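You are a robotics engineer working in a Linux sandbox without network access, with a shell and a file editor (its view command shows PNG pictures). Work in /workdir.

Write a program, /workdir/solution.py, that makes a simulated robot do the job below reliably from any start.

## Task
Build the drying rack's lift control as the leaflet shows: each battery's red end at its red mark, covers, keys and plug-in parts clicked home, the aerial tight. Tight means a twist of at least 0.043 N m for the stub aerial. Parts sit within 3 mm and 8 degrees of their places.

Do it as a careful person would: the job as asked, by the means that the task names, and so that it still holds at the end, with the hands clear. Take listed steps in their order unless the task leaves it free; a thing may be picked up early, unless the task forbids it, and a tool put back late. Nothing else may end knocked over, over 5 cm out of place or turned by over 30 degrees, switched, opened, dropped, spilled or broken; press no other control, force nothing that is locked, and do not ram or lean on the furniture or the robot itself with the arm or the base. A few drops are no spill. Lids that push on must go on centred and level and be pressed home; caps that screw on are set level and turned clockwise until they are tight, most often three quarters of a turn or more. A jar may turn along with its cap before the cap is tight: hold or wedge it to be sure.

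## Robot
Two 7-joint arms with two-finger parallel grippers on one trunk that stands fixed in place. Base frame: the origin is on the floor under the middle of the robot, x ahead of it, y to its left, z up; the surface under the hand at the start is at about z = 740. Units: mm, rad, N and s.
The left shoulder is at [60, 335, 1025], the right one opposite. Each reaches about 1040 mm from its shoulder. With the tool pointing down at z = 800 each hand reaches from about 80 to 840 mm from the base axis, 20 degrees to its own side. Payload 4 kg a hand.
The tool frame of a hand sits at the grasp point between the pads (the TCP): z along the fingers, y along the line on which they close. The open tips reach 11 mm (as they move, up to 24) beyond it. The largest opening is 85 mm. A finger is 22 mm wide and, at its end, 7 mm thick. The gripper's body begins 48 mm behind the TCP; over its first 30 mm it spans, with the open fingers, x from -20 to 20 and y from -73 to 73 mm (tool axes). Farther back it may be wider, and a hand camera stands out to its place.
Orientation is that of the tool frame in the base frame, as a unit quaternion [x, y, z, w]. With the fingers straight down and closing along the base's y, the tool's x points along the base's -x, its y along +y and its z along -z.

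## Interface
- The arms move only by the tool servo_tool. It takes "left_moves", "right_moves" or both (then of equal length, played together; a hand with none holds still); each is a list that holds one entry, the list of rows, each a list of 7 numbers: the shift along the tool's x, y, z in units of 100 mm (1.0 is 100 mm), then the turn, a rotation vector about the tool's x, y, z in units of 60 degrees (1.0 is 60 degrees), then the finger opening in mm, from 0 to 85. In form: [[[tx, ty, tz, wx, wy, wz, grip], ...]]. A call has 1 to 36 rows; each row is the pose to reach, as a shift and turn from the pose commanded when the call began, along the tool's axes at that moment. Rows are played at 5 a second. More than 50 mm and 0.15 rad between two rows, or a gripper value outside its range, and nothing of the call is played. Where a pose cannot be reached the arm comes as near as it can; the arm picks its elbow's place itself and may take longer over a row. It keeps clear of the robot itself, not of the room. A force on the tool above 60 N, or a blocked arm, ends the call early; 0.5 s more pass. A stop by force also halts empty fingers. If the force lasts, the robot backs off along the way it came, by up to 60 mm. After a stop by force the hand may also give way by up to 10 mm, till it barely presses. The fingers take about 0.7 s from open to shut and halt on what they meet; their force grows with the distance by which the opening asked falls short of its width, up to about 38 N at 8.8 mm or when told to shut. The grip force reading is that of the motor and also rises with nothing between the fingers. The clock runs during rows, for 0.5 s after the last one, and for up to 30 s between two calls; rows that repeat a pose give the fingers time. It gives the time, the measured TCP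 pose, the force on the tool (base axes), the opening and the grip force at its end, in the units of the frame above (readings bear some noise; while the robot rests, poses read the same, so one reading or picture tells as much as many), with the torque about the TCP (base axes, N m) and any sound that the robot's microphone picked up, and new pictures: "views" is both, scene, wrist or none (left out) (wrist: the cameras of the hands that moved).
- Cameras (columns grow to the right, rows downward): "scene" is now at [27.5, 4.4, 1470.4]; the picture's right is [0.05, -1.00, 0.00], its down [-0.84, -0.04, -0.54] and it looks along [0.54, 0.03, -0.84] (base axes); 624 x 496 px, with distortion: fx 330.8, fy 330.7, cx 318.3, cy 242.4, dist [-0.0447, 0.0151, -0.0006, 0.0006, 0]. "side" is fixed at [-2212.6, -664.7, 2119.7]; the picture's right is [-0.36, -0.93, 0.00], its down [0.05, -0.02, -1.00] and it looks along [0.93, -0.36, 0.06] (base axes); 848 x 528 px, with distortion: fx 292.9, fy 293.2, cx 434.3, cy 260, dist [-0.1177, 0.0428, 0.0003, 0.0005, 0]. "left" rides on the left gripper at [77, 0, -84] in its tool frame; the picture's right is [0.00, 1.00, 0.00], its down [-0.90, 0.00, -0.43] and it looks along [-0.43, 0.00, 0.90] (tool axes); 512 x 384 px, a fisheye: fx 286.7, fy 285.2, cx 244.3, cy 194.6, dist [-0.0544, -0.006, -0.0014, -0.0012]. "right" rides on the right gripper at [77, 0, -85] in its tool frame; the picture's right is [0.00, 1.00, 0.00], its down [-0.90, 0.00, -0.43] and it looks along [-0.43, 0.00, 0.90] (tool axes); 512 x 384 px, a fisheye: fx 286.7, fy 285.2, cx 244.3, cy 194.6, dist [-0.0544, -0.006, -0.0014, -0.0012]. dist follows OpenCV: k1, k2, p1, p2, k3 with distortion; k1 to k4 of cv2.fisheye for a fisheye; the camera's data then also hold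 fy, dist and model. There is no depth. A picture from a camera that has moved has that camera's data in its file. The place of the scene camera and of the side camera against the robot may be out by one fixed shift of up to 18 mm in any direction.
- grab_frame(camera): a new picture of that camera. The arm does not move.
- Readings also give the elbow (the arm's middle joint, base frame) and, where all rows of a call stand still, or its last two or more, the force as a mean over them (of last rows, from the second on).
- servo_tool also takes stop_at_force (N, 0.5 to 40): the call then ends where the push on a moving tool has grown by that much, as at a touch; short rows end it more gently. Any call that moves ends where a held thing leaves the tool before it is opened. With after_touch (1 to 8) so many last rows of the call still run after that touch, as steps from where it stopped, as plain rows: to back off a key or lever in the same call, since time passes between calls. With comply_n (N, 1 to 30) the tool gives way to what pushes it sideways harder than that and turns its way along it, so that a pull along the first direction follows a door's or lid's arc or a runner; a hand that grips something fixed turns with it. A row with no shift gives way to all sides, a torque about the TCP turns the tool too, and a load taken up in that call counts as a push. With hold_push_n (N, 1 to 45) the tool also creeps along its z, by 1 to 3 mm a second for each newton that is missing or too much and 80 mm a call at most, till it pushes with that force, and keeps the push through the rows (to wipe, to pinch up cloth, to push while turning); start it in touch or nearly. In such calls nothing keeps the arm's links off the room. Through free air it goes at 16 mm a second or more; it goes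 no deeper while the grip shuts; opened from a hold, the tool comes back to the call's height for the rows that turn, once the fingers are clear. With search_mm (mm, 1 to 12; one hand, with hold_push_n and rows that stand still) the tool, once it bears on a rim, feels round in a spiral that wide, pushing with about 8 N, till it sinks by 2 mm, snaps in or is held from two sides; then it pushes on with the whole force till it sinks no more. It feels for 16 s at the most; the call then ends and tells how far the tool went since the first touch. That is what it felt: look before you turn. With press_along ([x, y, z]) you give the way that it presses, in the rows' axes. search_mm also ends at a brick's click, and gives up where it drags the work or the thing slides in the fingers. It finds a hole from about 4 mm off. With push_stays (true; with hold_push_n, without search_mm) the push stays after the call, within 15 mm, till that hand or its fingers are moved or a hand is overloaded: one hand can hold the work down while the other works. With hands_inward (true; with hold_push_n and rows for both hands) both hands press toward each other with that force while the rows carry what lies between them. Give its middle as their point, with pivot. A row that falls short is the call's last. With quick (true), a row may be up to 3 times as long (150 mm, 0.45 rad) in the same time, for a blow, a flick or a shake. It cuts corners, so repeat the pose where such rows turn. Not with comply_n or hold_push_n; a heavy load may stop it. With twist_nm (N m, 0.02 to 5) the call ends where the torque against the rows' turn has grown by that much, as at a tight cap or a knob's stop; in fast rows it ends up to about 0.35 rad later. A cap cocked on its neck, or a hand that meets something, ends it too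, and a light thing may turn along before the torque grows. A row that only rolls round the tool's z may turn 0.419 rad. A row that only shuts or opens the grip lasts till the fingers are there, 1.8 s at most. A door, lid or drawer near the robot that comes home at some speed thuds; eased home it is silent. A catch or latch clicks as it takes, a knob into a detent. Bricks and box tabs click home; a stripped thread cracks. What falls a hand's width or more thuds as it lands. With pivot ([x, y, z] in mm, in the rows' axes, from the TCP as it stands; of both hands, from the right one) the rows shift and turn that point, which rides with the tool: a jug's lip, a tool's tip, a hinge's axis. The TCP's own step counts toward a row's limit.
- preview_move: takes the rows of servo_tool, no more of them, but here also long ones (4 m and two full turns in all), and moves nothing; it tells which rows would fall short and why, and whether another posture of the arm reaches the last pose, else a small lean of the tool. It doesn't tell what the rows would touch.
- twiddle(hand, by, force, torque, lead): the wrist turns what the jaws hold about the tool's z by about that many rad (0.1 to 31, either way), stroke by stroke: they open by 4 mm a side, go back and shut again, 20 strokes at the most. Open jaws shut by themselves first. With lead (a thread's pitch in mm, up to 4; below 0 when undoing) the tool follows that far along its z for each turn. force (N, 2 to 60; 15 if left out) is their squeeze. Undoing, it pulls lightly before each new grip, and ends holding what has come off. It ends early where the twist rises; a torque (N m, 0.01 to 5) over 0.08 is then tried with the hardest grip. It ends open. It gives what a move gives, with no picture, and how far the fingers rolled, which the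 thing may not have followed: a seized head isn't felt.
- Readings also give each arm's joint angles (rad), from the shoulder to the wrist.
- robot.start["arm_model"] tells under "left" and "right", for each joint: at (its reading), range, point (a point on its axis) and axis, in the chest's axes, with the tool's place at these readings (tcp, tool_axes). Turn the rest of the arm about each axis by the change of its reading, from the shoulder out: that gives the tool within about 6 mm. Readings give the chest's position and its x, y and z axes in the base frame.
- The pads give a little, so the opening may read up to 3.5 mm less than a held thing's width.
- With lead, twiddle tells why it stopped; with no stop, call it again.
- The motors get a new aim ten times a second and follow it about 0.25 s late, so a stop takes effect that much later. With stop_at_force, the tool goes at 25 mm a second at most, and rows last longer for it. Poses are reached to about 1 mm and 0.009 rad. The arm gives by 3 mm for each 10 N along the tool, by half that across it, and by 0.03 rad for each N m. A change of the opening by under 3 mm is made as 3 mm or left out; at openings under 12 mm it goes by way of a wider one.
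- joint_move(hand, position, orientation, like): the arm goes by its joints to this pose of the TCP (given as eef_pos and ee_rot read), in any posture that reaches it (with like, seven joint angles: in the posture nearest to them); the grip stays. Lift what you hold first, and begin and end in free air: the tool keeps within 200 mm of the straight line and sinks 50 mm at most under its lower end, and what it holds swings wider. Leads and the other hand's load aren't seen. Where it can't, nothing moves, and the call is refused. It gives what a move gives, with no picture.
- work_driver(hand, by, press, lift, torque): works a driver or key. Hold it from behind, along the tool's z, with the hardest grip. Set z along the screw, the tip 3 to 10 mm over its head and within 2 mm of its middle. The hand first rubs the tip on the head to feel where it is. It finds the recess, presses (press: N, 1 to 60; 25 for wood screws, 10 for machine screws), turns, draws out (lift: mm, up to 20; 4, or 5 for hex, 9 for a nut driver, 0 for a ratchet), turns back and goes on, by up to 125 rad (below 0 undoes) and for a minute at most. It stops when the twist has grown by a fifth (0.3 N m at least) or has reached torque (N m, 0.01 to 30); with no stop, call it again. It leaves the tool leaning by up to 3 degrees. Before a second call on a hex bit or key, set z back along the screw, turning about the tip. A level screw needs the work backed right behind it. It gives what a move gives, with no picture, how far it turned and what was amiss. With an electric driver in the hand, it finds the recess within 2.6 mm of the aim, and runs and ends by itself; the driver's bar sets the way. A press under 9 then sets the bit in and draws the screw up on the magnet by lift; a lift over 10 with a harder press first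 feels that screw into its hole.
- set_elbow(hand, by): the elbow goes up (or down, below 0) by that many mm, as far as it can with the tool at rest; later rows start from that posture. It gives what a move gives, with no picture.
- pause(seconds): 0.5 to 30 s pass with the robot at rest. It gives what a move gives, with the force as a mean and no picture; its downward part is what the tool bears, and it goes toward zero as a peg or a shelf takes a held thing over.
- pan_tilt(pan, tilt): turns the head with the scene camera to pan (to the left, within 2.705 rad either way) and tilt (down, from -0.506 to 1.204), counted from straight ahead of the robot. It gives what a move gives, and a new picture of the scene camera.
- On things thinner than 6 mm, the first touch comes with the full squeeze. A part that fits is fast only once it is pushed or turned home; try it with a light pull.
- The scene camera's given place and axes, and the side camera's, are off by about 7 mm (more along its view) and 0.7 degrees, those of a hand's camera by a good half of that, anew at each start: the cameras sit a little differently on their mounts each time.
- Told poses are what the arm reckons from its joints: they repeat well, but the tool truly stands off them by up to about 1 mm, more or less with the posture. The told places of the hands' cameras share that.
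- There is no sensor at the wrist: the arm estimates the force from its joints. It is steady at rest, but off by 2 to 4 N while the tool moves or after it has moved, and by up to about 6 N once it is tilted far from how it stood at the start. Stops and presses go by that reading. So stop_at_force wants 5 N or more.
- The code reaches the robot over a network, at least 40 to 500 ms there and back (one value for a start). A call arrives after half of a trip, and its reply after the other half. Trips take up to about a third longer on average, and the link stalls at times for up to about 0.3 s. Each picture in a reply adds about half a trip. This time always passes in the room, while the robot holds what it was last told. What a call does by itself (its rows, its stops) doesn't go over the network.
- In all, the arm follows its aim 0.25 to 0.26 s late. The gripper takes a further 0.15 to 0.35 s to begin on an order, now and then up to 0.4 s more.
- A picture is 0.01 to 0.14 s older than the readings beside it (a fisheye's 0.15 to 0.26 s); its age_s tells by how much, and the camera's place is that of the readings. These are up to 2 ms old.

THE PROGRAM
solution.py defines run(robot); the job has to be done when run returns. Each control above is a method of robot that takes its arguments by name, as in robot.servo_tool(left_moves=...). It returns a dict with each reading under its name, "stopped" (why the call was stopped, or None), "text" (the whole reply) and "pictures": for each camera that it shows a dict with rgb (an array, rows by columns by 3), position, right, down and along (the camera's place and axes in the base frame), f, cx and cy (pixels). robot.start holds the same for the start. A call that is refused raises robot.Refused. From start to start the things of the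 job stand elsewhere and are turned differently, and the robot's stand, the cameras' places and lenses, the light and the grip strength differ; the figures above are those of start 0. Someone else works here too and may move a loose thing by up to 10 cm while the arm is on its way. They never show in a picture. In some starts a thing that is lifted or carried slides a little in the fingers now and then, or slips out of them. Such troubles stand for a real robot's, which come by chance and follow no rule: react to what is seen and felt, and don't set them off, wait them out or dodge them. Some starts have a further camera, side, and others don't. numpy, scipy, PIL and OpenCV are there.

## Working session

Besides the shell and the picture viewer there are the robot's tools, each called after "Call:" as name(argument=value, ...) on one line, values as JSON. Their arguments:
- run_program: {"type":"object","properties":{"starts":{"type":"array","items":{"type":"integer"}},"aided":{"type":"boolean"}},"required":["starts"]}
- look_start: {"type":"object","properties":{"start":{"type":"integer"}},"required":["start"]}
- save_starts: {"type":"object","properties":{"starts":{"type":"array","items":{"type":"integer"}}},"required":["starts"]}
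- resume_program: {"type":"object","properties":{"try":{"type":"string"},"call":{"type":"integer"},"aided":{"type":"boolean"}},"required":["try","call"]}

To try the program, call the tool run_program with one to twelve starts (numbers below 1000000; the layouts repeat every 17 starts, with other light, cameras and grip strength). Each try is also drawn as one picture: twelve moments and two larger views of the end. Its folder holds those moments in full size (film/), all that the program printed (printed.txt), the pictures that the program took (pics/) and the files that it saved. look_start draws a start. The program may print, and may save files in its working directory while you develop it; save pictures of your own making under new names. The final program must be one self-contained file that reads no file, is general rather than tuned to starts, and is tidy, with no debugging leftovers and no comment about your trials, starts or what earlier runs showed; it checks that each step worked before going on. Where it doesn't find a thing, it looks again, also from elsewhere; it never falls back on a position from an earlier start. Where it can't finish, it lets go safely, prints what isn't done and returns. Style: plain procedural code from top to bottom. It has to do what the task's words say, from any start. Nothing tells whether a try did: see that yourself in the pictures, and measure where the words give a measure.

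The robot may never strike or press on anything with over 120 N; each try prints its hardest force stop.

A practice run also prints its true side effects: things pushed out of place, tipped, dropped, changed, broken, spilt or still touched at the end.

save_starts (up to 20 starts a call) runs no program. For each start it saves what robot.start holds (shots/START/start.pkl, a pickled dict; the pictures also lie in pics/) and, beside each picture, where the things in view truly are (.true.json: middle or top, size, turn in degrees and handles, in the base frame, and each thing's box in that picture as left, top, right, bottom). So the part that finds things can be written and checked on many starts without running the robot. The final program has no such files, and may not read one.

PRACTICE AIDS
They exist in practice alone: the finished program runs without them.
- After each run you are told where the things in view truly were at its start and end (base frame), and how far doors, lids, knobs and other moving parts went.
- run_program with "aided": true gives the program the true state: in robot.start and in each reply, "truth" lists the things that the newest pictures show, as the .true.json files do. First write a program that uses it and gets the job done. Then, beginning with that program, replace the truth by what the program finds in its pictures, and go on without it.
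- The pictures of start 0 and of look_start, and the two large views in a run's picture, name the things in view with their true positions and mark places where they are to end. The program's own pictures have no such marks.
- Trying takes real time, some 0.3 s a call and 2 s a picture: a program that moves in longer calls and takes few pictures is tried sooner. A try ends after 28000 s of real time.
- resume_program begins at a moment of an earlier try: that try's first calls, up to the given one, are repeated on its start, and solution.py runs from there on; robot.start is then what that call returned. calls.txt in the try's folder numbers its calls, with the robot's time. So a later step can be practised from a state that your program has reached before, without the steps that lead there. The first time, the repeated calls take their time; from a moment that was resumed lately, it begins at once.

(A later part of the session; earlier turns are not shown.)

```bash
cd /workdir; cat src/a_geom.py src/b_parts.py src/d_arm.py
```

```text
"""Builds the lift control of the drying rack as its leaflet shows.

Frames are 4 x 4 matrices, lengths mm, angles degrees.  Things are found with
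the hand cameras and located by fitting the edges of small solid models.
"""
from contextlib import suppress
from functools import cache
from heapq import heappop, heappush
from itertools import cycle, islice, product
from types import SimpleNamespace

import cv2
import numpy as np
from numpy.linalg import inv, norm
from scipy.spatial.transform import Rotation

HANDS = ("left", "right")
SIDE = {"left": 1, "right": -1}
UP = np.array([0.0, 0.0, 1.0])
DOWN = np.diag([-1.0, 1.0, -1.0])
S = SimpleNamespace()


class Trouble(Exception):
    """A step did not work."""


# ---------------------------------------------------------------- geometry

def unit(v):
    return v / np.maximum(norm(v, axis=-1, keepdims=True), 1e-9)


def wrap(angle, period=360):
    return (angle + period / 2) % period - period / 2


def turn(axis, angle):
    c, s = np.cos(np.radians(angle)), np.sin(np.radians(angle))
    return np.roll(np.array([[1, 0, 0], [0, c, -s], [0, s, c]]), "xyz".index(axis), (0, 1))


def frame(place=(0, 0, 0), axes=np.eye(3)):
    T = np.eye(4)
    T[:3, 3], T[:3, :3] = place, axes
    return T


def flat(x, y, z, yaw=0):
    return frame((x, y, z), turn("z", yaw))


def tilted(vector):
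    """The axes after a turn by this rotation vector."""
    return cv2.Rodrigues(np.radians(vector, dtype=float))[0]


def nudge(d):
    """The frame of a shift and a rotation vector."""
    return frame(d[:3], tilted(d[3:]))


def rotvec(R):
    return Rotation.from_matrix(R).as_rotvec(degrees=True)


def apply(T, points):
    return points @ T[:3, :3].T + T[:3, 3]


def raised(T, dz):
    return frame(UP * dz) @ T


def heading(v):
    return np.degrees(np.arctan2(v[1], v[0]))


def between(a, b):
    return np.degrees(np.arccos(np.clip(unit(a) @ unit(b), -1, 1)))


def swing(a, b):
    """The shortest turn that takes direction a to b, as a rotation vector."""
    return unit(np.cross(a, b)) * between(a, b)


def rect(x, y, a, b):
    return np.array([x, y]) + np.array([[-a, -b], [a, -b], [a, b], [-a, b]]) / 2


def disc(x, y, d):
    t = np.arange(20) * np.pi / 10
    return np.array([x, y]) + 0.503 * d * np.stack([np.cos(t), np.sin(t)], 1)


def solid(low, high, z0, z1, colour):
    """A convex piece between two outlines: corners, face normals and edges."""
    n = len(low)
    V = np.vstack([np.c_[low, np.full(n, z0)], np.c_[high, np.full(n, z1)]]).astype(float)
    i, j = np.arange(n), (np.arange(n) + 1) % n
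    N = np.vstack([unit(np.cross(V[j] - V[i], V[i + n] - V[i])), -UP, UP])
    lines = [line for a, b in zip(i, j)
             for line in ((a, b, a, n, False), (a + n, b + n, a, n + 1, False), (b, b + n, a, b, n > 8))]
    return SimpleNamespace(V=V, N=N, lines=lines, colour=colour, solid=True, round=n > 8,
                           middle=frame((V.min(0) + V.max(0)) / 2), halves=np.ptp(V, axis=0) / 2)


def box(x, y, a, b, z0, z1, colour=None):
    return solid(rect(x, y, a, b), rect(x, y, a, b), z0, z1, colour)


def rod(x, y, d, z0, z1, colour=None, top=None):
    return solid(disc(x, y, d), disc(x, y, top or d), z0, z1, colour)


def mark(outline, z, colour=None, facing=1):
    """A flat patch on a surface."""
    n = len(outline)
    return SimpleNamespace(V=np.c_[outline, np.full(n, z)], N=facing * UP[None], colour=colour, solid=False,
                           middle=np.eye(4), lines=[(a, (a + 1) % n, 0, 0, False) for a in range(n)])


def placed(pieces, T):
    return [SimpleNamespace(**{**vars(p), "V": apply(T, p.V), "N": p.N @ T[:3, :3].T, "middle": T @ p.middle})
            for p in pieces]


def model(pieces, step=1.5):
    """Points along the edges of the pieces, with their direction and the normals on either side."""
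    rows = []
    for p in pieces:
        for a, b, f, g, smooth in p.lines:
            d = p.V[b] - p.V[a]
            n = max(1, int(norm(d) / step + 0.137))
            t = (np.arange(n)[:, None] + 0.5) / n
            rows.append(np.c_[p.V[a] + t * d, np.tile(np.r_[unit(d), p.N[f], p.N[g], smooth], (n, 1))])
    M = np.vstack(rows)
    return SimpleNamespace(pieces=pieces, P=M[:, :3], along=M[:, 3:6], N1=M[:, 6:9], N2=M[:, 9:12],
                           smooth=M[:, 12] > 0)


def hidden(pieces, eye, points):
    """Which points lie behind one of the pieces, seen from the eye."""
    out, rays = np.zeros(len(points), bool), (points - eye).T.copy()
    for p in pieces:
        if p.solid:
            room = (p.N @ p.V.T).max(1) - 0.08 - p.N @ eye
            rate = p.N @ rays
            t = room[:, None] / np.where(rate == 0, 1e-9, rate)
            out |= np.where(rate < 0, t, 0).max(0) < np.minimum(np.where(rate >= 0, t, 1).min(0), 0.9975)
    return out


def visible(m, eye):
    """The indices of the model's edge points that the eye sees."""
    ray = unit(eye - m.P)
    a, b = (m.N1 * ray).sum(1), (m.N2 * ray).sum(1)
    i = np.flatnonzero(np.where(m.smooth, (a > 0) != (b > 0), np.maximum(a, b) > 0.02))
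    return i[~hidden(m.pieces, eye, m.P[i])]


# ---------------------------------------------------------------- the parts
# Each part's z points up as it is built in, from its lower face.  A battery's
# z runs from its middle to its red end.

BAY_X, SLOT_Y = -65.5, 12.5
KEY_X, KEY_Y = {"green": -36, "red": -12, "blue": 12, "yellow": 36}, -11.5
BOARD_X = 35.5
FLAT, TOPPLED = np.eye(3), turn("y", 90)


def shell_pieces():
    floor = box(0, 0, 200, 58, 0, 4, "grey")
    floor.lines = []
    pieces = [floor, box(-30.2, 0, 2.8, 52, 4, 10, "grey")]
    for k in (-1, 1):
        y = k * SLOT_Y
        pieces += [box(0, k * 27.5, 200, 3, 0, 10, "grey"), box(k * 98.5, 0, 3, 52, 0, 10, "grey")]
        for j in (-1, 1):
            pieces += [box(BAY_X + j * 27.1, y, 1.8, 7.7, 4, 17, "grey"),
                       box(BAY_X + j * 14.1, y, 5.7, 20, 4, 8, "grey"),
                       mark(rect(BAY_X + j * 5.05, y, 10.1, 13.1), 4.3, "red" if j == k else "white")]
            pieces += [box(BAY_X + j * 17.1, y + i * 9.1, 5.7, 2.8, 4, 15.3, "grey") for i in (-1, 1)]
    for x, y in ((-56.2, 16.6), (-56.2, -16.6), (56.2, -16.6)):
        pieces += [rod(BOARD_X + x, y, 9, 4, 10, "grey"), rod(BOARD_X + x, y, 4.1, 10, 16.1, "grey")]
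    return pieces + [rod(BOARD_X + 56.2, 16.6, 9, 4, 10, "grey"), rod(BOARD_X, 0, 9, 4, 10, "grey")]


def board_pieces():
    pieces = [box(0, 0, 122, 49, 0, 3, "green")]
    for x in KEY_X.values():
        pieces += [box(x, KEY_Y, 9.8, 9.8, 3, 7.8, "black"), box(x, KEY_Y, 4.5, 4.5, 7.8, 16.1, "white")]
    pieces += [mark(disc(x, y, 5.3), 3) for x, y in ((-56.2, 16.6), (-56.2, -16.6), (56.2, -16.6))]
    pieces += [rod(x, 12.5, 2.8, 3, 7) for x in (-17, 1, 21)]
    return pieces + [rod(-40, 12.5, 9.8, 3, 15.8, "yellow"), rod(-40, 12.5, 6, 15.8, 24.5, "yellow"),
                     rod(47, 12.5, 11, 3, 11), rod(47, 12.5, 5.6, 11, 24.7)]


def plate_pieces():
    pieces = [box(0, 0, 129.8, 58, 0, 17.5, "white"),
              mark(disc(-40, 12.5, 12.2), 17.5, "black"), mark(disc(47, 12.5, 8.8), 17.5, "black")]
    for colour, x in KEY_X.items():
        pieces += [mark(rect(x, KEY_Y, 18, 18), 17.5, "black"), mark(rect(x, -24.5, 15.5, 4.2), 17.5, colour)]
    return pieces


def part(pieces, seats=(), lows=(), entry=0.0, centre=None, lies=(FLAT,), aside=0.0):
    """seats: its frames in the shell; lows: finger tip heights over its lower side;
    entry: the height over the seat at which it meets its pins; lies: the ways it can lie;
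    aside: how far from its middle, along y, there is room to press on it."""
    corners, body = np.vstack([p.V for p in pieces]), pieces[0].V
    size = np.ptp(body, axis=0)
    return SimpleNamespace(pieces=pieces, model=model(pieces, 2.5 if size.max() > 60 else 1.2), seats=seats,
                           lows=lows, entry=entry, aside=aside, round=len(body) > 8, size=size, body=body,
                           centre=body.mean(0) if centre is None else np.array(centre),
                           low=corners.min(0), high=corners.max(0), lies=lies)


def seats(x, y, z, ways):
    return [flat(x, y, z, yaw) for yaw in np.arange(ways) * 360 / ways]


PARTS = {
    "shell": part(shell_pieces()),
    "battery": part([rod(0, 0, 13.8, -24.7, 8.7, "black"), rod(0, 0, 13.8, 8.7, 24.7, "red")],
                    [flat(BAY_X, SLOT_Y * k, 15, 90 - 90 * k) @ frame(axes=turn("x", spin) @ turn("y", 90))
                     for k in (1, -1) for spin in (0, -12, 12)], (4.5,), 8.5, (0, 0, 0), [TOPPLED]),
    "board": part(board_pieces(), seats(BOARD_X, 0, 10, 1), (-0.6,), 6, aside=2),
    "radio": part([box(0, 0, 29.6, 13.8, 0, 9.4, "purple"), mark(rect(0, 0, 15.9, 9.9), 9.4, "white")],
                  seats(BOARD_X - 8, 12.5, 13, 2), (2.5, 0.5), 6, lies=[turn("x", a) for a in (0, 90, 180, 270)]),
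    "buzzer": part([rod(0, 0, 13.9, 0, 7.7, "black"), rod(0, 0, 13.9, 7.7, 9.9, "black", 11.6), mark(disc(0, 0, 2.4), 9.9)],
                   seats(BOARD_X + 21, 12.5, 13, 12), (2.5, 0.5), 6, (0, 0, 5), [FLAT, TOPPLED]),
    "cover": part([box(0, 0, 69, 58, 0, 17.5, "white")], seats(BAY_X, 0, 10, 2), (6,), 7),
    "plate": part(plate_pieces(), seats(BOARD_X - 0.2, 0, 10, 1), (6,), 10, aside=6),
    "aerial": part([rod(0, 0, 18.2, 0, 16.5, "grey"), rod(0, 0, 18.2, 16.5, 22.3, "grey", 9.8),
                    rod(0, 0, 9.8, 22.3, 45.5, "grey", 8.5), rod(0, 0, 8.5, 45.5, 48.6, "grey", 4.5)],
                   seats(BOARD_X - 40, 12.5, 28, 12), (3,), 8, (0, 0, 10.5), [turn("y", 99), FLAT]),
    "wheel": part([rod(0, 0, 19.8, 0, 13.4, "black"), rod(0, 0, 19.8, 13.4, 14.4, "black", 18)],
                  seats(BOARD_X + 47, 12.5, 28, 12), (4,), 7, (0, 0, 7.2), [FLAT, TOPPLED]),
    **{colour: part([box(0, 0, 15.8, 15.8, 0, 20.8, colour), mark(rect(0, 0, 5.1, 5.1), 0, "black", -1)],
                    seats(BOARD_X + x, KEY_Y, 18, 4), (2.5, 7, 11.5), 9, lies=[TOPPLED, FLAT]) for colour, x in KEY_X.items()},
}
SOCKETED = ("buzzer", "wheel", *KEY_X)
ORDER = ("battery", "battery", "board", "buzzer", "radio", "cover", "plate", "aerial", "wheel",
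         "green", "yellow", "red", "blue")


def thing(kind, T=None, fallen=False):
    """A part in the room; a fallen one may lie any way round, on anything."""
    return SimpleNamespace(kind=kind, T=T, fallen=fallen, pieces=PARTS[kind].pieces, model=PARTS[kind].model)


def centre_of(item):
    return apply(item.T, PARTS[item.kind].centre)


# ---------------------------------------------------------------- the arms

UPPER_ARM, FOREARM, WRIST = 421.0, 314.0, 309.5
EYE = np.array([77.0, 0.0, -84.0])
TABLE, HOVER = 740.0, 45.0
HOME = np.array([320.0, 320.0])


def take(reply):
    """Keeps the readings of a reply."""
    S.reply = reply
    S.clicks += any(line.startswith("heard") and "snap" in line for line in reply["text"].split("\n"))
    S.tool = {h: frame(reply[h + "_eef_pos"], Rotation.from_quat(reply[h + "_ee_rot"]).as_matrix()) for h in HANDS}
    return reply


def opening(hand):
    return S.reply[hand + "_grip_width"]


def posture(hand, T):
    """The arm at a tool pose with its elbow up: its spare reach, its wrist's bend and roll."""
    shoulder = np.array(S.reply["chest position"]) + np.array([60, 335 * SIDE[hand], 0]) @ S.reply["chest axes"]
    wrist = T[:3, 3] - WRIST * T[:3, 2]
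    span, line = norm(wrist - shoulder), unit(wrist - shoulder)
    along = min((UPPER_ARM ** 2 - FOREARM ** 2 + span ** 2) / (2 * span), UPPER_ARM)
    elbow = shoulder + along * line + np.sqrt(UPPER_ARM ** 2 - along ** 2) * unit(UP - line * line[2])
    back = (elbow - wrist) @ T[:3, :3]
    inward = np.cross(np.cross(elbow - shoulder, wrist - elbow), wrist - elbow)
    return SimpleNamespace(shoulder=shoulder, elbow=elbow, wrist=wrist, spare=UPPER_ARM + FOREARM - span, span=span,
                           ahead=(elbow - shoulder)[:2] @ unit(line[:2]), bend=between(back, -UP),
                           flex=90 - between(inward, T[:3, 2]), roll=heading(back) % 360, bearing=heading(line))


def tool_axes(yaw, lean=(0, 0, 0)):
    return tilted(lean) @ turn("z", yaw) @ DOWN


def yaw_and_lean(T):
    lean = swing(-UP, T[:3, 2])
    return heading(-(tilted(-lean) @ T[:3, 0])), lean


def glide(start, end, step=40.0, roll=0.0):
    """Poses from start to end; of the two ways to turn, the one nearer to roll is taken."""
    (yaw0, lean0), (yaw1, lean1) = yaw_and_lean(start), yaw_and_lean(end)
    change, shift = roll + wrap(yaw1 - yaw0 - roll), end[:3, 3] - start[:3, 3]
    n = int(max(norm(shift) / step, (abs(change) + norm(lean1 - lean0)) / 7.5)) + 1
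    return [frame(start[:3, 3] + t * shift, tool_axes(yaw0 + t * change, lean0 + t * (lean1 - lean0)))
            for t in np.arange(1, n + 1) / n]


def winding(hand, goal):
    """By how much the tool has to yaw to get to the goal without the wrist passing its stop."""
    now = 180 - SIDE[hand] * np.degrees(S.reply[hand + "_joint angles"][6])
    yaws = []
    for T, roll in ((S.aim[hand], now), (goal, posture(hand, goal).roll)):
        rough = roll + posture(hand, T).bearing
        yaws.append(rough + wrap(yaw_and_lean(T)[0] - rough))
    return yaws[1] - yaws[0]


def play(hand, poses, grip=None, **options):
    """Moves the tool through the poses.  The commanded pose isn't told: it is reckoned, and drawn toward the measured one."""
    S.grip[hand] = S.grip[hand] if grip is None else float(np.clip(grip, 0, 85))
    for k in range(0, len(poses), 36):
        steps = [inv(S.aim[hand]) @ T for T in poses[k:k + 36]]
        rows = [[*map(float, np.r_[T[:3, 3] / 100, rotvec(T[:3, :3]) / 60]), S.grip[hand]] for T in steps]
        reply = take(S.robot.servo_tool(**{hand + "_moves": [rows]}, views="none", **options))
        aim = S.aim[hand] @ steps[-1]
        off = inv(aim) @ S.tool[hand]
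        off = np.r_[off[:3, 3], rotvec(off[:3, :3])]
        lost = reply["stopped"] or ("out of reach" in reply["text"] and (norm(off[:3]) > 2.5 or norm(off[3:]) > 1.5))
        S.aim[hand] = S.tool[hand] if lost else aim if options else aim @ nudge(off / 2)
        if S.load and hand == S.hand and (opening(hand) < 6 or "left the tool" in (reply["stopped"] or "")):
            item, S.load = S.load, None
            raise Trouble("the %s slipped out" % item.kind)
        if lost:
            break
    return reply


def move(hand, *poses, grip=None, step=40.0, rest=0, **options):
    """Moves straight from pose to pose, then rests for so many rows."""
    rows = [S.aim[hand]]
    for T in poses:
        rows += glide(rows[-1], T, step)
    return play(hand, rows[1:] + rows[-1:] * rest, grip, **options)


def off_wall(points):
    return S.wall - apply(inv(S.desk), np.array(points))[..., 1]


def raise_elbow(hand):
    """Brings the elbow back up if it has strayed far, or toward the wall."""
    top, elbow = posture(hand, S.tool[hand]).elbow, S.reply[hand + "_elbow"]
    if norm(top - elbow) > 80 or off_wall(elbow) < min(off_wall(top) - 30, 190):
        take(S.robot.set_elbow(hand=hand, by=100))
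        S.aim[hand] = S.tool[hand]


def steer(hand, poses, grip=None):
    """Plays the poses; where the elbow could swing into the wall, only a few at a time."""
    while poses:
        raise_elbow(hand)
        walled = off_wall(posture(hand, S.tool[hand]).shoulder) < 500
        n = max(int((off_wall(S.reply[hand + "_elbow"]) - 70) / 30), 1) if walled else len(poses)
        play(hand, glide(S.aim[hand], poses[0]) + poses[1:n], grip)
        poses = poses[n:] if norm(S.aim[hand] - poses[:n][-1]) < 6 else []


def snap(hand):
    picture = S.robot.grab_frame(camera=hand)["pictures"][hand]
    return make_view(hand, picture, S.tool[hand], opening(hand))


def begin(robot):
    S.robot, S.clicks, S.table = robot, 0, TABLE
    take(robot.start)
    S.aim = dict(S.tool)
    S.grip = {h: 85.0 for h in HANDS}
    S.mount = {h: np.eye(4) for h in HANDS}
    S.tint, S.hand, S.load, S.held, S.handled = {}, None, None, None, None
    S.shell, S.todo, S.taken, S.things = thing("shell"), list(ORDER), [], []
    S.rests, S.clutter, S.tall = [], [], 90
```

```bash
cd /workdir; cat src/h_job.py
```

```text
# ---------------------------------------------------------------- handling

def lower(hand, goal, force, step=2.0):
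    """Lowers the tool toward the goal until it meets that force.  Returns how far above the goal it is."""
    stopped = move(hand, raised(goal, S.aim[hand][2, 3] - goal[2, 3]), goal, step=step, stop_at_force=force)["stopped"]
    short = S.tool[hand][2, 3] - goal[2, 3]
    if stopped:
        S.aim[hand] = raised(goal, short)
    elif short > 2:
        move(hand, raised(goal, short))
    return short


def let_go(hand, spare, lift):
    S.load = None
    move(hand, S.aim[hand], grip=opening(hand) + spare, rest=3)
    move(hand, raised(S.aim[hand], lift), step=12, rest=2)


def pick(item, way):
    """Looks at the thing from above its grasp, takes it and lifts it."""
    hand, before = way.hand, item.T
    use(hand)
    travel(hand, raised(way.grasp, HOVER), grip=way.wide)
    view = snap(hand)
    relocate([view], item, 4)
    goal = item.T @ inv(before) @ way.grasp
    move(hand, raised(goal, 22), step=15)
    if lower(hand, goal, 12, step=4) > 2.5:
        raise Trouble("the fingers met something at the %s" % item.kind)
    move(hand, S.aim[hand], grip=0, rest=5)
    if abs(opening(hand) - way.width) > (5.5 if item.fallen and not way.final else 2.5):
        let_go(hand, way.wide - opening(hand), HOVER)
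        raise Trouble("the fingers missed the %s" % item.kind)
    S.load, S.handled = item, item.kind
    S.held = frame((inv(S.tool[hand]) @ goal)[:3, 3] * [1, 0, 1]) @ inv(goal) @ item.T
    if way.final:
        view_load(hand, False)
    move(hand, raised(S.aim[hand], 30), step=10)


def view_load(hand, carried):
    """Sees how the load sits between the pads: off to one side when just taken, lower when it has slid."""
    view, item, found = snap(hand), S.load, []
    before, centre = view.tool @ S.held, PARTS[item.kind].centre
    axes = tool_axes(heading(view.tool[:3, 1]) - 90)
    line, spread, far = (axes[:, 2], [.3, .3, 1.5], 9) if carried else (axes[:, 0], [1, .3, .03], -6)
    for shift, spin in ((0, 0), (-3, 0), (3, 0), (6, 0), (far, 0), (0, -8), (0, 8)):
        start = frame(apply(before, centre) + shift * line, tilted(spin * axes[:, 1]) @ before[:3, :3]) @ frame(-centre)
        found.append(fit([view], item.model, start, spread + [.5, 1, .5], (6, 4, 3, 2), axes))
    best = max(found, key=lambda fitted: fitted[1])
    T, share = best if best[1] > 1.3 * found[0][1] else found[0]
    log("  slide", [round(float(s), 2) for _, s in found])  #D
    show("hold", [view], item, T, share, before)  #D
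    if not carried:
        item.share = share
    elif share < 0.55 * item.share:
        raise Trouble("the %s has shifted in the fingers" % item.kind)
    S.held = inv(view.tool) @ T
    view.screens += placed(item.pieces, T)
    return view


def sight(hand, seat):
    """Brings the load over its seat and sees just where the two are; a large load first looks past itself."""
    kind, views = S.load.kind, []
    for aside in (1, 0) if PARTS[kind].size.max() > 60 else (0,):
        over = frame(UP * (PARTS[kind].entry + 22) + aside * (15 * UP - 75 * S.desk[:3, 1]))
        travel(hand, over @ S.shell.T @ seat @ inv(S.held))
        views.append(view_load(hand, True))
    relocate(views, S.shell, 8)


def lay_down(hand, target):
    """Lowers the load at the target until it is borne, and lets it go."""
    item, goal = S.load, target @ inv(S.held)
    travel(hand, raised(goal, 30))
    move(hand, raised(goal, 12), step=10)
    lower(hand, raised(goal, -4), 8, step=1.5)
    item.T = frame((*(S.tool[hand] @ S.held)[:2, 3], target[2, 3]), target[:3, :3])
    let_go(hand, 10, HOVER + 10)


def engage(hand, seat):
    """Sets the held part on its seat; where it meets a rim it tries the likeliest spot next."""
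    entry = PARTS[S.load.kind].entry
    grid = np.stack(np.meshgrid(*[np.arange(-3, 3.1, 0.25)] * 2), -1)
    belief, S.clicks = np.exp(-norm(grid, axis=2) / 0.6), 0
    for hop in range(16):
        if hop % 4 == 0:
            sight(hand, seat)
        goal = S.shell.T @ seat @ inv(S.held)
        aim = frame((*grid[np.unravel_index(cv2.GaussianBlur(belief, (0, 0), 2).argmax(), belief.shape)], 0)) @ goal
        if S.load.kind == "plate" and hop % 4 == 0:
            past_cover = frame(2.5 * S.shell.T[:3, 0]) @ aim
            move(hand, raised(past_cover, 22), raised(past_cover, entry + 4), step=4)
        move(hand, raised(aim, entry + 3), step=6)
        log("  lag", d6(inv(S.tool[hand]) @ raised(aim, entry + 3)))  #D
        lower(hand, raised(aim, -8), 8, step=1.5)
        miss = S.tool[hand][:3, 3] - goal[:3, 3]
        log("  engage", S.load.kind, aim[:2, 3] - goal[:2, 3], miss, S.clicks)  #D
        if miss[2] < entry - 2 or S.clicks:
            return
        belief *= 1 - 0.85 * np.exp(-(norm(grid - miss[:2], axis=2) / 0.7) ** 4)
        move(hand, raised(S.aim[hand], 3))
    raise Trouble("the %s does not go in" % S.load.kind)


def press(hand, force):
    lower(hand, raised(S.aim[hand], -10 - force), force)


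def follow(hand, item, seat):
    """Sees how the work has shifted the shell, and with it the part on its seat."""
    view = snap(hand)
    view.screens += placed(item.pieces, S.shell.T @ seat)
    score, T = refit([view], S.shell, S.shell.T)
    show("follow", [view], S.shell, T, score)  #D
    S.shell.T = T if score > 0.1 else S.shell.T
    item.T = S.shell.T @ seat


def press_home(hand, item):
    """Presses on the part with the shut finger tips.  Returns whether it clicked, or a loose fit is down."""
    balls, axes, p = hand_balls(0), S.aim[hand][:3, :3], PARTS[item.kind]
    tips = balls[:, :3] @ axes.T - UP * balls[:, 3:]
    top = np.r_[apply(item.T, p.centre + [0, p.aside, 0])[:2], apply(item.T, p.body)[:, 2].max()]
    goal = frame(top - tips[tips[:, 2] < tips[:, 2].min() + 0.5].mean(0), axes)
    move(hand, S.aim[hand], grip=0, rest=3)
    move(hand, raised(goal, 12), step=8)
    for preload, force in ((0, 25), (0, 38), (5, 40)):
        if preload:
            move(hand, raised(S.aim[hand], -preload), step=2, rest=1)
        press(hand, force)
        above = S.tool[hand][2, 3] - goal[2, 3]
        log("  thumb", item.kind, force, S.tool[hand][:3, 3] - goal[:3, 3], S.clicks)  #D
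        home = S.clicks or (item.kind in ("battery", "board") and -3 < above < 1.5)
        if home or above < -3:
            break
    move(hand, raised(goal, 35), step=12)
    return home


def sweep(hand, place):
    """The tool's yaws over the place, from which and to which it is free to roll clockwise."""
    blocks = obstacles(S.load, S.shell)
    yaws = np.arange(290, 69, -10) - posture(hand, frame(place, tool_axes(0))).roll
    room = np.array([min(gap(hand_balls(30), T, blocks), 2 * ease(hand, T) + 6)
                     for T in (frame(place, tool_axes(yaw)) for yaw in yaws)])
    a, b = max(runs(room >= min(10, np.sort(room)[-6])), key=np.ptp)
    log("  sweep", a, b, room.round().astype(int))  #D
    return yaws[a], yaws[min(b - 1, a + 18)]


def screw(hand, item, seat, first, last):
    """Turns the aerial down in strokes between the two yaws.  Returns whether the twist rose twice in a row."""
    reach = S.tool[hand][2, 3] - S.shell.T[2, 3] - seat[2, 3] - 1.5
    stopped, rolled = False, 0.0
    while rolled < 50:
        by, torque = (0.5, 0.075) if stopped else (np.radians(first - last), 0.05)
        why = take(S.robot.twiddle(hand=hand, by=float(by), force=20, torque=torque, lead=1.5))["stopped"] or ""
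        S.load, S.aim[hand], S.grip[hand] = None, S.tool[hand], 30.0
        if (stopped and "twist" in why) or "nothing" in why:
            return "twist" in why
        stopped, rolled = "twist" in why, rolled + by
        follow(hand, item, seat)
        start = frame(item.T[:3, 3] + UP * reach, tool_axes(first))
        steer(hand, glide(S.aim[hand], start, roll=winding(hand, start)) + [start] * 2)
        raise_elbow(hand)
    return False


def insert(item, way):
    """Sets the held part on its seat and drives it home.  Returns whether it is home."""
    hand, kind, seats = way.hand, item.kind, free_seats(item.kind)
    seat = min(seats, key=lambda seat: norm(S.shell.T @ seat - way.target))
    if kind == "aerial":
        first, last = sweep(hand, way.release[:3, 3])
        seat = seat @ flat(0, 0, 0, first - yaw_and_lean(S.shell.T @ seat @ inv(S.held))[0])
    engage(hand, seat)
    if kind == "aerial":
        home = screw(hand, item, seat, first, last)
    else:
        if not S.clicks:
            press(hand, 20)
        log("  press", kind, S.tool[hand][:3, 3] - (S.shell.T @ seat @ inv(S.held))[:3, 3], S.clicks)  #D
        home = S.clicks
    let_go(hand, 4.5, 40)
    follow(hand, item, seat)
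    if not home and kind != "aerial":
        home = press_home(hand, item)
    item.T, item.fallen = S.shell.T @ seat, True
    if home:
        S.shell.pieces = S.shell.pieces + placed(item.pieces, seat)
        S.shell.model = model(S.shell.pieces, 2.5)
        S.things.remove(item)
        S.taken.append((kind, seat[1, 3]))
    return home


def bring_home(kind, attempt):
    """Takes a part of this kind to its seat, by way of the table if it has to be turned or gripped anew."""
    if attempt:
        locate(tour(attempt), S.todo)
    item = next((item for item in S.things if item.kind == kind), None)
    if item is None:
        raise Trouble("the %s is not to be seen" % kind)
    for _ in range(6):
        inspect(item)
        way = warily(next_move, item)
        log(kind, way.hand, way.final, round(way.cost, 1), d6(way.grasp)[:3], "lean %.0f" % norm(yaw_and_lean(way.grasp)[1]), "call", S.robot.n)  #D
        pick(item, way)
        if not way.final:
            lay_down(way.hand, way.target)
        elif insert(item, way):
            return
    raise Trouble("the %s does not go home" % kind)


def back_off():
    """Lifts the working hand clear and lays its load on a bare spot."""
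    hand, item = S.hand, S.load
    move(hand, raised(S.aim[hand], np.clip(S.table + 130 - S.aim[hand][2, 3], 0, 70)), step=15)
    if item:
        blocks, balls = obstacles(item), hand_balls(opening(hand) + 10)
        spots = rests(item, levelled(item.kind, item.T))
        costs = [cost + strain(hand, T @ inv(S.held)) + worry(gap(balls, T @ inv(S.held), blocks)) for T, cost in spots]
        lay_down(hand, spots[np.argmin(costs)][0] if spots else item.T)
    unwind(hand)


def persist(step, subject):
    """Takes a step; after a mishap it backs off and takes it again."""
    for attempt in range(8):
        try:
            if attempt:
                back_off()
            return step(subject, attempt)
        except Trouble as trouble:
            print("Trying again, as %s." % trouble)
            log("TROUBLE", trouble)  #D
    raise Trouble("eight attempts have failed")


def run(robot):
    begin(robot)
    try:
        persist(first_look, draw_back())
        while S.todo:
            mark_step()  #D
            persist(bring_home, S.todo[0])
            S.todo.pop(0)
        print("The lift control is built.")
    except (Trouble, robot.Refused) as trouble:
        print("Stopped, as %s.  Not built in: %s." % (trouble, ", ".join(S.todo)))
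    try:
        back_off()
        park(S.hand)
    except (Trouble, robot.Refused) as trouble:
        print("The hands are not clear, as %s." % trouble)
```

```bash
cd /workdir; cat src/c_vision.py src/e_plan.py
```

```text
# ---------------------------------------------------------------- pictures

# Each colour runs from its dull to its glossy look (see hues), and has a width.
COLOURS = {
    "table": ((0, 0, -0.25), (0, 0, 0.05), 0.03),
    "beige": ((0.16, 0.08, 0.1), (0.16, 0.08, 0.5), 0.025),
    "white": ((0.11, 0.11, 0.2), (0.14, 0.13, 1.1), 0.04),
    "grey": ((0.07, 0.19, -0.6), (0.08, 0.2, -0.05), 0.035),
    "black": ((0.03, 0.05, -1.5), (0.1, 0.16, -0.55), 0.05),
    "red": ((1.3, 0.06, -0.8), (0.5, 0.12, 0.05), 0.09),
    "green": ((-0.55, -0.42, -0.9), (-0.17, -0.11, -0.15), 0.06),
    "blue": ((-0.38, 0.7, -0.7), (-0.07, 0.36, 0.1), 0.08),
    "yellow": ((0.28, -1.15, -0.5), (0.17, -0.3, 0.4), 0.08),
    "orange": ((0.95, -0.75, -0.6), (0.55, -0.35, 0.1), 0.08),
    "purple": ((0.44, 0.76, -0.5), (0.21, 0.37, 0), 0.06),
}


def tip(opening):
    """How far the finger tips reach beyond the grasp point."""
    return np.sqrt(57.15 ** 2 - (opening / 2 - 5) ** 2) - 32.7


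def finger_pieces(opening):
    z = tip(opening)
    return [piece for s in (-1, 1) for piece in (box(0, s * (opening / 2 + 3.4), 23.5, 8.5, z - 40, z + 1),
                                                 box(0, s * (opening / 2 + 11), 22, 12, z - 60, z - 5))]


def finger_faces(opening):
    """The light sides of the two finger tips, which face the camera."""
    faces = [mark(rect(19.8 - tip(opening), s * (opening / 2 + 4.5), 34.5, 5.2), 10.5) for s in (-1, 1)]
    return model(placed(faces, frame(axes=turn("y", 90))), 1.0)


def table_tint(logs):
    """The two colour ratios of the light green top, which is the commonest green thing in view."""
    tints = logs[logs[..., 2] > 4, :2]
    green, level = -tints.mean(1), 0.1
    for _ in range(8):
        level = (np.percentile(green, 10) + np.median(green[green >= min(level, green.max())])) / 2
    return np.median(tints[green >= level], 0)


def hues(hand, image):
    """Per pixel the logarithms of red / green, blue / green and brightness, less those of the table nearby."""
    r, g, b = np.log(image + 4).transpose(2, 0, 1)
    logs = np.dstack([r - g, b - g, (r + g + b) / 3])
    smooth = cv2.blur(logs, (5, 5))
    if hand not in S.tint:
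        S.tint[hand] = table_tint(smooth)
    tint = S.tint[hand]
    for reach in (0.07, 0.05):
        bare = (norm(smooth[..., :2] - tint, axis=2) < reach) & (smooth[..., 2] > 3.6)
        tint = np.median(smooth[bare, :2], 0) if bare.any() else tint
    bare = cv2.erode(bare.astype(np.float32), np.ones((5, 5)))[..., None] + 1e-6
    small = cv2.resize(np.dstack([logs * bare, bare]), None, fx=0.25, fy=0.25, interpolation=cv2.INTER_AREA)
    near = sum(cv2.GaussianBlur(small, (0, 0), width) * weight for width, weight in ((2.5, 1), (8, 0.02), (30, 0.0004)))
    return logs - cv2.resize(near[..., :3] / near[..., 3:], logs.shape[1::-1])


def odds(values):
    """Per pixel and colour, from 0 to 1, how well that colour fits."""
    fits = []
    for dull, glossy, width in COLOURS.values():
        scale = np.float32([1 / width, 1 / width, 0.3 / width])
        line, off = np.float32(np.subtract(glossy, dull)) * scale, (values - np.float32(dull)) * scale
        off -= np.clip(off @ line / (line @ line), 0, 1)[..., None] * line
        fits.append(1 / (1 + off ** 2 @ np.float32([0.5, 0.5, 0.5])) ** 2)
    fits = dict(zip(COLOURS, fits / np.maximum(np.max(fits, 0), 0.05)))
    return {**fits, "black": np.maximum(fits["black"], 0.6 * fits["grey"]), "grey": np.maximum(fits["grey"], 0.5 * fits["black"])}


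def make_view(hand, picture, tool, opening):
    axes = Rotation.from_matrix(np.array([picture[k] for k in ("right", "down", "along")]).T).as_matrix()
    image = cv2.GaussianBlur(picture["rgb"].astype(np.float32), (0, 0), 0.6)
    return SimpleNamespace(hand=hand, picture=picture, told=frame(picture["position"], axes), tool=tool, opening=opening,
                           image=image, odds=odds(hues(hand, image)), screens=placed(finger_pieces(opening), tool))


def camera(view):
    return view.told @ S.mount[view.hand]


def project(view, T, points):
    """Pixels of points that are given in the frame T."""
    c, p = apply(inv(camera(view)) @ T, points), view.picture
    r = np.hypot(c[..., 0], c[..., 1])
    angle = np.arctan2(r, c[..., 2])
    scale = angle * np.polyval([*p["dist"][::-1], 1], angle ** 2) / np.maximum(r, 1e-9)
    return np.stack([p["cx"] + p["f"] * c[..., 0] * scale, p["cy"] + p["fy"] * c[..., 1] * scale], -1)


def sample(image, uv, mode=cv2.INTER_CUBIC):
    return cv2.remap(image, uv.astype(np.float32), None, mode, borderMode=cv2.BORDER_REPLICATE)


def in_picture(view, uv):
    h, w = view.image.shape[:2]
    centred = np.abs(uv - [w / 2, h / 2])
    return (centred[..., 0] < w / 2 - 6) & (centred[..., 1] < h / 2 - 6) & (norm(centred, axis=-1) < 270)


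def outline(view, m, T):
    """The model's edge points that the view shows: their indices, pixels and normals."""
    eye = camera(view)[:3, 3]
    i = visible(m, apply(inv(T), eye))
    i = i[~hidden(view.screens, eye, apply(T, m.P[i]))]
    i = i[in_picture(view, project(view, T, m.P[i]))]
    uv = project(view, T, m.P[i])
    return i, uv, unit(project(view, T, m.P[i] + 0.2 * m.along[i]) - uv)[:, ::-1] * [1, -1]


def find_edges(view, m, T, reach):
    """For each edge point the image edge within reach pixels, with the normal and a weight."""
    i, uv, n = outline(view, m, T)
    if len(i) == 0:
        return i, uv, n, np.zeros(0)
    s = np.arange(-reach - 1, reach + 1.01, 0.5)
    line = uv[:, None] + s[:, None] * n[:, None]
    profile = sum(sample(view.image, line + k * (n[:, None, ::-1] * [1, -1])) for k in (-1.2, 0, 1.2)) / 3
    slope = norm(profile[:, 2:] - profile[:, :-2], axis=2)
    before, at, after, s = slope[:, :-2], slope[:, 1:-1], slope[:, 2:], s[2:-2]
    peak = (at >= after) & (at > before)
    k = np.arange(len(i)), np.argmax(peak * np.sqrt(at) * np.exp(-(s / reach) ** 2), 1)
    a, b, c = before[k], at[k], after[k]
    offset = s[k[1]] + 0.25 * np.clip((a - c) / np.minimum(a - 2 * b + c, -1e-6), -2, 2)
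    return i, uv + offset[:, None] * n, n, peak[k] * b ** 2 / (b ** 2 + 100)


def adjust(scene, spread, reaches, x=None):
    """Fits unknowns x, known to about their spread; scene(x) lists (view, model, frame).

    Returns x and the share of edge points that found their edge.
    """
    x, prior = np.zeros(len(spread)) if x is None else x, np.diag(1 / np.array(spread, float) ** 2)
    for reach in reaches:
        found = [find_edges(view, m, T, reach) for view, m, T in scene(x)]
        weight = np.concatenate([f[3] for f in found])
        misses = [np.concatenate([((project(view, T, m.P[i]) - uv) * n).sum(1)
                                  for (view, m, T), (i, uv, n, _) in zip(scene(x + dx), found)])
                  for dx in np.vstack([0 * x, 1e-3 * np.eye(len(x))])]
        J, step = (np.array(misses[1:]) - misses[0]).T / 1e-3, 0 * x
        for _ in range(8):
            miss = misses[0] + J @ step
            JW = J.T * weight / (1 + (miss / max(0.6, reach / 5)) ** 2)
            step = -np.linalg.solve(JW @ J + prior, JW @ misses[0] + prior @ x)
        x = x + step
    return x, (weight * (np.abs(miss) < 1)).sum() / max(len(miss), 1)


def fit(views, m, T, spread, reaches=(8, 6, 4, 3, 2), axes=np.eye(3)):
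    """The frame near T at which the model matches; spread is for shifts and turns along the axes."""
    centre = frame(apply(T, m.P.mean(0)), axes)
    local = inv(centre) @ T
    x, share = adjust(lambda x: [(view, m, centre @ nudge(x) @ local) for view in views], spread, reaches)
    return centre @ nudge(x) @ local, share


# ---------------------------------------------------------------- room for the hand

@cache
def hand_balls(width):
    """Balls (x, y, z, radius) that fill the hand; those of its body carry a margin."""
    h, z = width / 2, tip(width)
    rods = [((0, 0, -92), (0, 0, -WRIST), 50), ((80, 0, -98), (40, 0, -115), 25), ((-42, -8, -100), (-42, 8, -100), 27)]
    for s in (-1, 1):
        rods += [((x, s * (h + 3.4), z - 3.4), (x, s * (h + 3.4), z - 22), 3.4) for x in (-7.6, -2.5, 2.5, 7.6)]
        rods += [((x, s * (h + 9.5), z - 10), (x, s * (h + 9.5), z - 34), 4) for x in (-5, 0, 5)]
        rods += [((x, s * (h + 15), z - 48), (x, s * 56, -78), 15) for x in (-7, 7)]
        rods += [((50, s * 26, -156), (20, s * 26, -156), 30)]
    return np.array([[*p, r] for a, b, r in rods for p in np.linspace(a, b, int(norm(np.subtract(a, b)) / (1.2 * r)) + 2)])


@cache
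def part_balls(kind):
    p = PARTS[kind]
    spans = [np.linspace(a + 3, b - 3, int((b - a) / 11) + 2) for a, b in zip(p.low, p.high)]
    return np.array([[*point, 3] for point in product(*spans)])


def obstacles(*but):
    """All that stands about, as boxes and cylinders: their inverse frames, half sizes and roundness."""
    pieces = placed(S.leaflets, frame(-S.desk[:3, 1] * S.tall / 12)) + S.rests + placed(S.clutter, frame(UP * S.tall))
    pieces += [p for t in S.things if not any(t is other for other in but) for p in placed(t.pieces, t.T) if p.solid]
    return inv([p.middle for p in pieces]), np.array([p.halves for p in pieces]), np.array([p.round for p in pieces])


def gap(balls, T, blocks):
    """The least distance between the blocks and balls that are given in the frame T."""
    local = blocks[0] @ T
    away = norm(np.maximum(np.abs(local[:, :3, 3]) - blocks[1], 0), axis=1)
    local, halves, rounds = (column[away < max(away.min() + 1, 200)] for column in (local, *blocks[1:]))
    q = np.abs(local[:, :3, :3] @ balls[:, :3].T + local[:, :3, 3:])
    q[rounds, 0], q[rounds, 1] = np.hypot(q[rounds, 0], q[rounds, 1]), 0
    q -= halves[:, :, None]
    return (np.sqrt((np.maximum(q, 0) ** 2).sum(1)) + np.minimum(q.max(1), 0) - balls[:, 3]).min()


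def height(balls, T):
    return (apply(T, balls[:, :3])[:, 2] - balls[:, 3]).min() - S.table


def ease(hand, T):
    """How far the arm stays within its limits, off the wall and off the other hand; 6 is ample, below 0 won't do."""
    arm = posture(hand, T)
    wall = off_wall([arm.elbow, arm.wrist]) - [130, 100]
    other = min(norm(point[:2] - HOME * [1, -SIDE[hand]]) for point in (arm.wrist, T[:3, 3])) - 170
    return min((arm.spare - 6) / 3, (arm.span - 270) / 8, max((arm.ahead - 60) / 8, -3), (110 - arm.bend) / 2, arm.flex / 3,
               (155 - abs(arm.roll - 180)) / 4, wall.min() / (14 if wall.min() > 0 else 5), other / 8)


def worry(room):
    return np.inf if room < -0.5 else max(6 - room, 0) ** 2 / 3


# ---------------------------------------------------------------- planning

def askew(item):
    """Whether it is the thin board with one long edge raised; the fingers then have to take it level."""
    return item.kind == "board" and abs(item.T[2, 1]) > 0.12


def upright(item):
    return abs(item.T[2, 2]) < 0.5 if item.kind == "battery" else item.T[2, 2] > 0.9 and not askew(item)


def grasps(item, leans):
    """Ways to take the thing: tool frame, width and cost."""
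    p, axes = PARTS[item.kind], item.T[:3, :3]
    k = np.argmax(np.abs(axes[2]))
    up = axes[:, k] * np.sign(axes[2, k])
    if askew(item) or (p.round and k != 2):
        axis = axes[:, 2 if p.round else 0]
        up = unit(UP - axis * axis[2])
        sides = [(s * np.cross(up, axis), p.size[1]) for s in (-1, 1)]
        sides += [(s * axis, 50) for s in (-1, 1) if item.kind == "battery"]
    elif p.round:
        sides = [(axes @ turn("z", a)[:, 0], p.size[0]) for a in range(0, 360, 30)]
    else:
        sides = [(s * axes[:, j], p.size[j]) for j in range(3) for s in (-1, 1) if j != k and p.size[j] < 72]
    centre = centre_of(item)
    under = centre + up * ((apply(item.T, p.body) - centre) @ up).min()
    for (y, width), lean, low, shift in product(sides, leans, p.lows, (0, -6, 6, -12, 12, -23, 23, -34, 34)):
        long, high = np.ptp(p.body @ axes.T @ np.c_[np.cross(y, up), up], axis=0)
        z = -tilted(y * lean) @ up
        across = z - up * (z @ up)
        if (abs(shift) > max(long / 3.5, 6 * (abs(lean) < 30)) or low > max(high - 8.5, p.lows[0])
                or (abs(lean) > 30 and low + 9 * norm(across) > high - 2.3)):
            continue
        knuckle = under + up * (low + 3.4 + 7.6 * norm(across)) - 3.4 * across + shift * np.cross(y, up)
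        G = frame(knuckle - z * (tip(width) - 3.4), np.c_[np.cross(y, z), y, z])
        yield G, width, abs(lean) / min(p.size[2], 6) + abs(shift) * max(12 / long, 0.25) + low / 8 + width / 10


def strain(hand, T):
    crossing = max(-SIDE[hand] * T[1, 3], 0)
    return worry(min(ease(hand, T), ease(hand, raised(T, HOVER)))) + crossing / 60


def plans(item, targets, leans):
    """Yields ways to bring the thing to one of the targets (frame, cost), best first."""
    blocks, queue = obstacles(item), []
    for G, width, cost in grasps(item, leans):
        picks = [(hand, strain(hand, G) + (hand != S.hand)) for hand in HANDS]
        if height(hand_balls(width), G) < -1.5 or min(c for _, c in picks) == np.inf:
            continue
        tight, spare = min((worry(gap(hand_balls(width + s), G, blocks) + 1) + (12 - s) / 2, s) for s in (6, 12))
        for (hand, effort), (T, extra) in product(picks, targets):
            P = T @ inv(item.T) @ G
            if P[2, 2] < -0.5 and tight + effort < np.inf and (drop := -height(hand_balls(width), P)) < 3.5:
                way = SimpleNamespace(hand=hand, grasp=G, release=P, target=T, width=width, wide=width + spare)
                heappush(queue, (cost + tight + effort + extra + 5 * max(drop - 1, 0), id(way), 0, way))
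    while queue:
        cost, key, stage, way = heappop(queue)
        if stage == 2:
            way.cost = cost
            yield way
            continue
        if stage:
            cost += worry(min(gap(hand_balls(way.width + s), way.release, blocks) for s in (0, 4)) + 2)
        else:
            cost += strain(way.hand, way.release)
        if cost < np.inf:
            heappush(queue, (cost, key, stage + 1, way))


def bare_spots(item, blocks, radius):
    """Yields free places on the table near the thing and the shell, each with its cost, best first."""
    spots = [apply(S.desk, np.array([x, y, 0])) for x in np.arange(*S.ends, 20) for y in range(40, 260, 20)]
    spots = [s for s in spots if on_table(s, 35 + radius) and norm(s - S.shell.T[:3, 3]) < 450]
    cost = [norm(s - S.shell.T[:3, 3]) / 150 + norm(s - item.T[:3, 3]) / 300 + max(norm(s[:2]) - 520, 0) / 30
            + worry(gap(np.array([[0, 0, 0, radius]]), frame(s + UP * 8), blocks) / 7 - 1.5) for s in spots]
    chosen = []
    for k in np.argsort(cost):
        if cost[k] < np.inf and all(norm(spots[k] - spot) > 50 - radius for spot in chosen):
            chosen.append(spots[k])
            yield spots[k], cost[k]


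def rests(item, axes):
    """Free places on the table, with the thing's axes as given but for a turn about the vertical."""
    balls, blocks, found = part_balls(item.kind), obstacles(item), []
    for spot, cost in bare_spots(item, blocks, PARTS[item.kind].size[1] / 2):
        frames = [flat(*spot, yaw + heading(S.desk[:, 0])) @ resting(item.kind, axes) for yaw in range(0, 360, 30)]
        found += [(T, cost) for T in frames
                  if gap(balls, T, blocks) > 8 and all(on_table(point, 10) for point in apply(T, PARTS[item.kind].body))]
        if len(found) >= 60:
            break
    return found


def next_move(item, depth=2):
    """The next transfer on the thing's way to its seat: straight there, or to a rest on the table."""
    if upright(item):
        targets = [(S.shell.T @ seat, between(seat[:3, 0], -UP) / 4 if item.kind == "battery" else 0)
                   for seat in free_seats(item.kind)]
        for way in plans(item, targets, (0,) if item.kind == "aerial" else (0, -10, 10, -20, 20)):
            return SimpleNamespace(**vars(way), final=True)
    if not depth:
        return None
    level = item.T[:3, :3] if askew(item) else levelled(item.kind, item.T)
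    lies = [level] if depth > 1 or upright(item) else []
    if not upright(item) and not askew(item):
        lies.insert(0, FLAT if level[2, 2] > -0.5 else turn("x", 90))
    for axes in lies:
        leans = (0, -14, 14, -27, 27, -37, 37, -48, 48) if axes is level else (-35, 35, -45, 45)
        tried = []
        for way in plans(item, rests(item, axes), leans):
            if len(tried) == 10:
                break
            if not any(T is way.target for T in tried):
                tried.append(way.target)
                then, item.T = item.T, on_bare_table(item.kind, way.target)
                onward = level[2, 2] < -0.5 or next_move(item, depth - 1)
                item.T = then
                if onward:
                    return SimpleNamespace(**vars(way), final=False)
    return None


def warily(search, *args):
    """What the search finds; the clutter is taken to be tall unless that leaves no way."""
    for tall in (90, 45, 15):
        S.tall = tall
        found = search(*args)
        if found:
            return found
    raise Trouble("there is no room for the hands")


def levelled(kind, T):
    """The axes of a part at T as it would lie on a bare table."""
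    axes = T[:3, :3]
    if PARTS[kind].round and abs(axes[2, 2]) < 0.7:
        return turn("z", heading(axes[:, 2])) @ turn("y", 99 if kind == "aerial" else 90)
    k = np.argmax(np.abs(axes[2]))
    return tilted(swing(axes[:, k] * np.sign(axes[2, k]), UP)) @ axes


def on_bare_table(kind, T):
    return frame((*apply(T, PARTS[kind].centre)[:2], S.table)) @ resting(kind, levelled(kind, T))


def free_seats(kind):
    return [seat for seat in PARTS[kind].seats if (kind, seat[1, 3]) not in S.taken]


def on_table(point, margin):
    x, y, _ = apply(inv(S.desk), point)
    return y > margin and S.ends[0] + margin < x < S.ends[1] - margin


def route(hand, goal, out, lift):
    """A way to the goal: up, away from the leaflets by so much at the most, across, and back in."""
    ends = [raised(T, max(S.aim[hand][2, 3], goal[2, 3]) + lift - T[2, 3]) for T in (S.aim[hand], goal)]
    a, b = [frame(-S.desk[:3, 1] * np.clip(300 - off_wall(T[:3, 3]), 0, out)) @ T for T in ends]
    return (glide(S.aim[hand], ends[0], 25) + glide(ends[0], a, 25) + glide(a, b, 25, winding(hand, goal))
            + glide(b, ends[1], 25) + glide(ends[1], goal, 25))


def travel(hand, goal, grip=None):
    """Takes the hand, and its load, over everything to the goal and lets it settle; mid-way it keeps more room."""
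    blocks, balls = obstacles(S.load), hand_balls(max(opening(hand), grip or 0))
    if S.load:
        cargo = part_balls(S.load.kind)
        balls = np.vstack([balls, np.c_[apply(S.held, cargo[:, :3]), cargo[:, 3]]])
    best, slack = None, 3 - min(gap(balls, S.aim[hand], blocks), 0)
    for out, lift in sorted(product((0, 50, 100, 170), (0, 25, 55, 100)), key=sum):
        path, room = route(hand, goal, out, lift), np.inf
        for T in path:
            away = min(norm(apply(T, EYE) - apply(end, EYE)) for end in (S.aim[hand], goal))
            if away > 5:
                clear = min(gap(balls, T, blocks), height(balls, T))
                room = min(room, (clear + slack) / (1 + min(away, 75) / 22) - 7, ease(hand, T))
        if best is None or room > best[0] + 0.5:
            best = room, path
        if room > 0:
            break
    log("  travel", out, lift, "%.1f" % best[0])  #D
    if best[0] < -7:
        raise Trouble("no free way for the %s hand" % hand)
    steer(hand, best[1] + [goal] * 2, grip)
    if norm(S.tool[hand][:3, 3] - goal[:3, 3]) > 3 and norm(S.aim[hand] - goal) < 20:
        move(hand, goal, rest=2)
    if norm(S.tool[hand][:3, 3] - goal[:3, 3]) > 6:
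        raise Trouble("the %s hand did not get there" % hand)


def park(hand):
    """Takes the hand to its own side, as far from the work as there is room."""
    homes = [frame((x, y * SIDE[hand], S.table + z), tool_axes(yaw))
             for x, y, z, yaw in product((300, 340, 380, 420), (200, 260, 320), (130, 180, 230), range(0, 360, 45))]
    homes.sort(key=lambda T: worry(ease(hand, T)) + (T[0, 3] - SIDE[hand] * T[1, 3]) / 12 - T[2, 3] / 40
               + abs(posture(hand, T).roll - 180) / 40)
    blocks = obstacles()
    travel(hand, next((T for T in homes if gap(hand_balls(opening(hand)), T, blocks) > 30), homes[0]))


def unwind(hand):
    """Turns a wrist that has flipped over back again, well away from the table."""
    joints = S.reply[hand + "_joint angles"]
    if abs(joints[4]) > 2 or joints[5] < 0:
        place = np.r_[HOME * [1, SIDE[hand]], S.table + 200]
        move(hand, raised(S.aim[hand], place[2] - S.aim[hand][2, 3]), frame(place, S.aim[hand][:3, :3]))
        axes = tool_axes(180 - posture(hand, frame(place, tool_axes(0))).roll)
        take(S.robot.joint_move(hand=hand, position=place.tolist(), orientation=Rotation.from_matrix(axes).as_quat().tolist(),
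                                like=[0, 0.3, 0, 2.2, 0, 0.7, 0]))
        S.aim[hand] = S.tool[hand]


def use(hand):
    """Makes this the working hand; the other one gets out of the way."""
    if S.hand != hand:
        S.hand = "left" if hand == "right" else "right"
        park(S.hand)
    S.hand = hand
```

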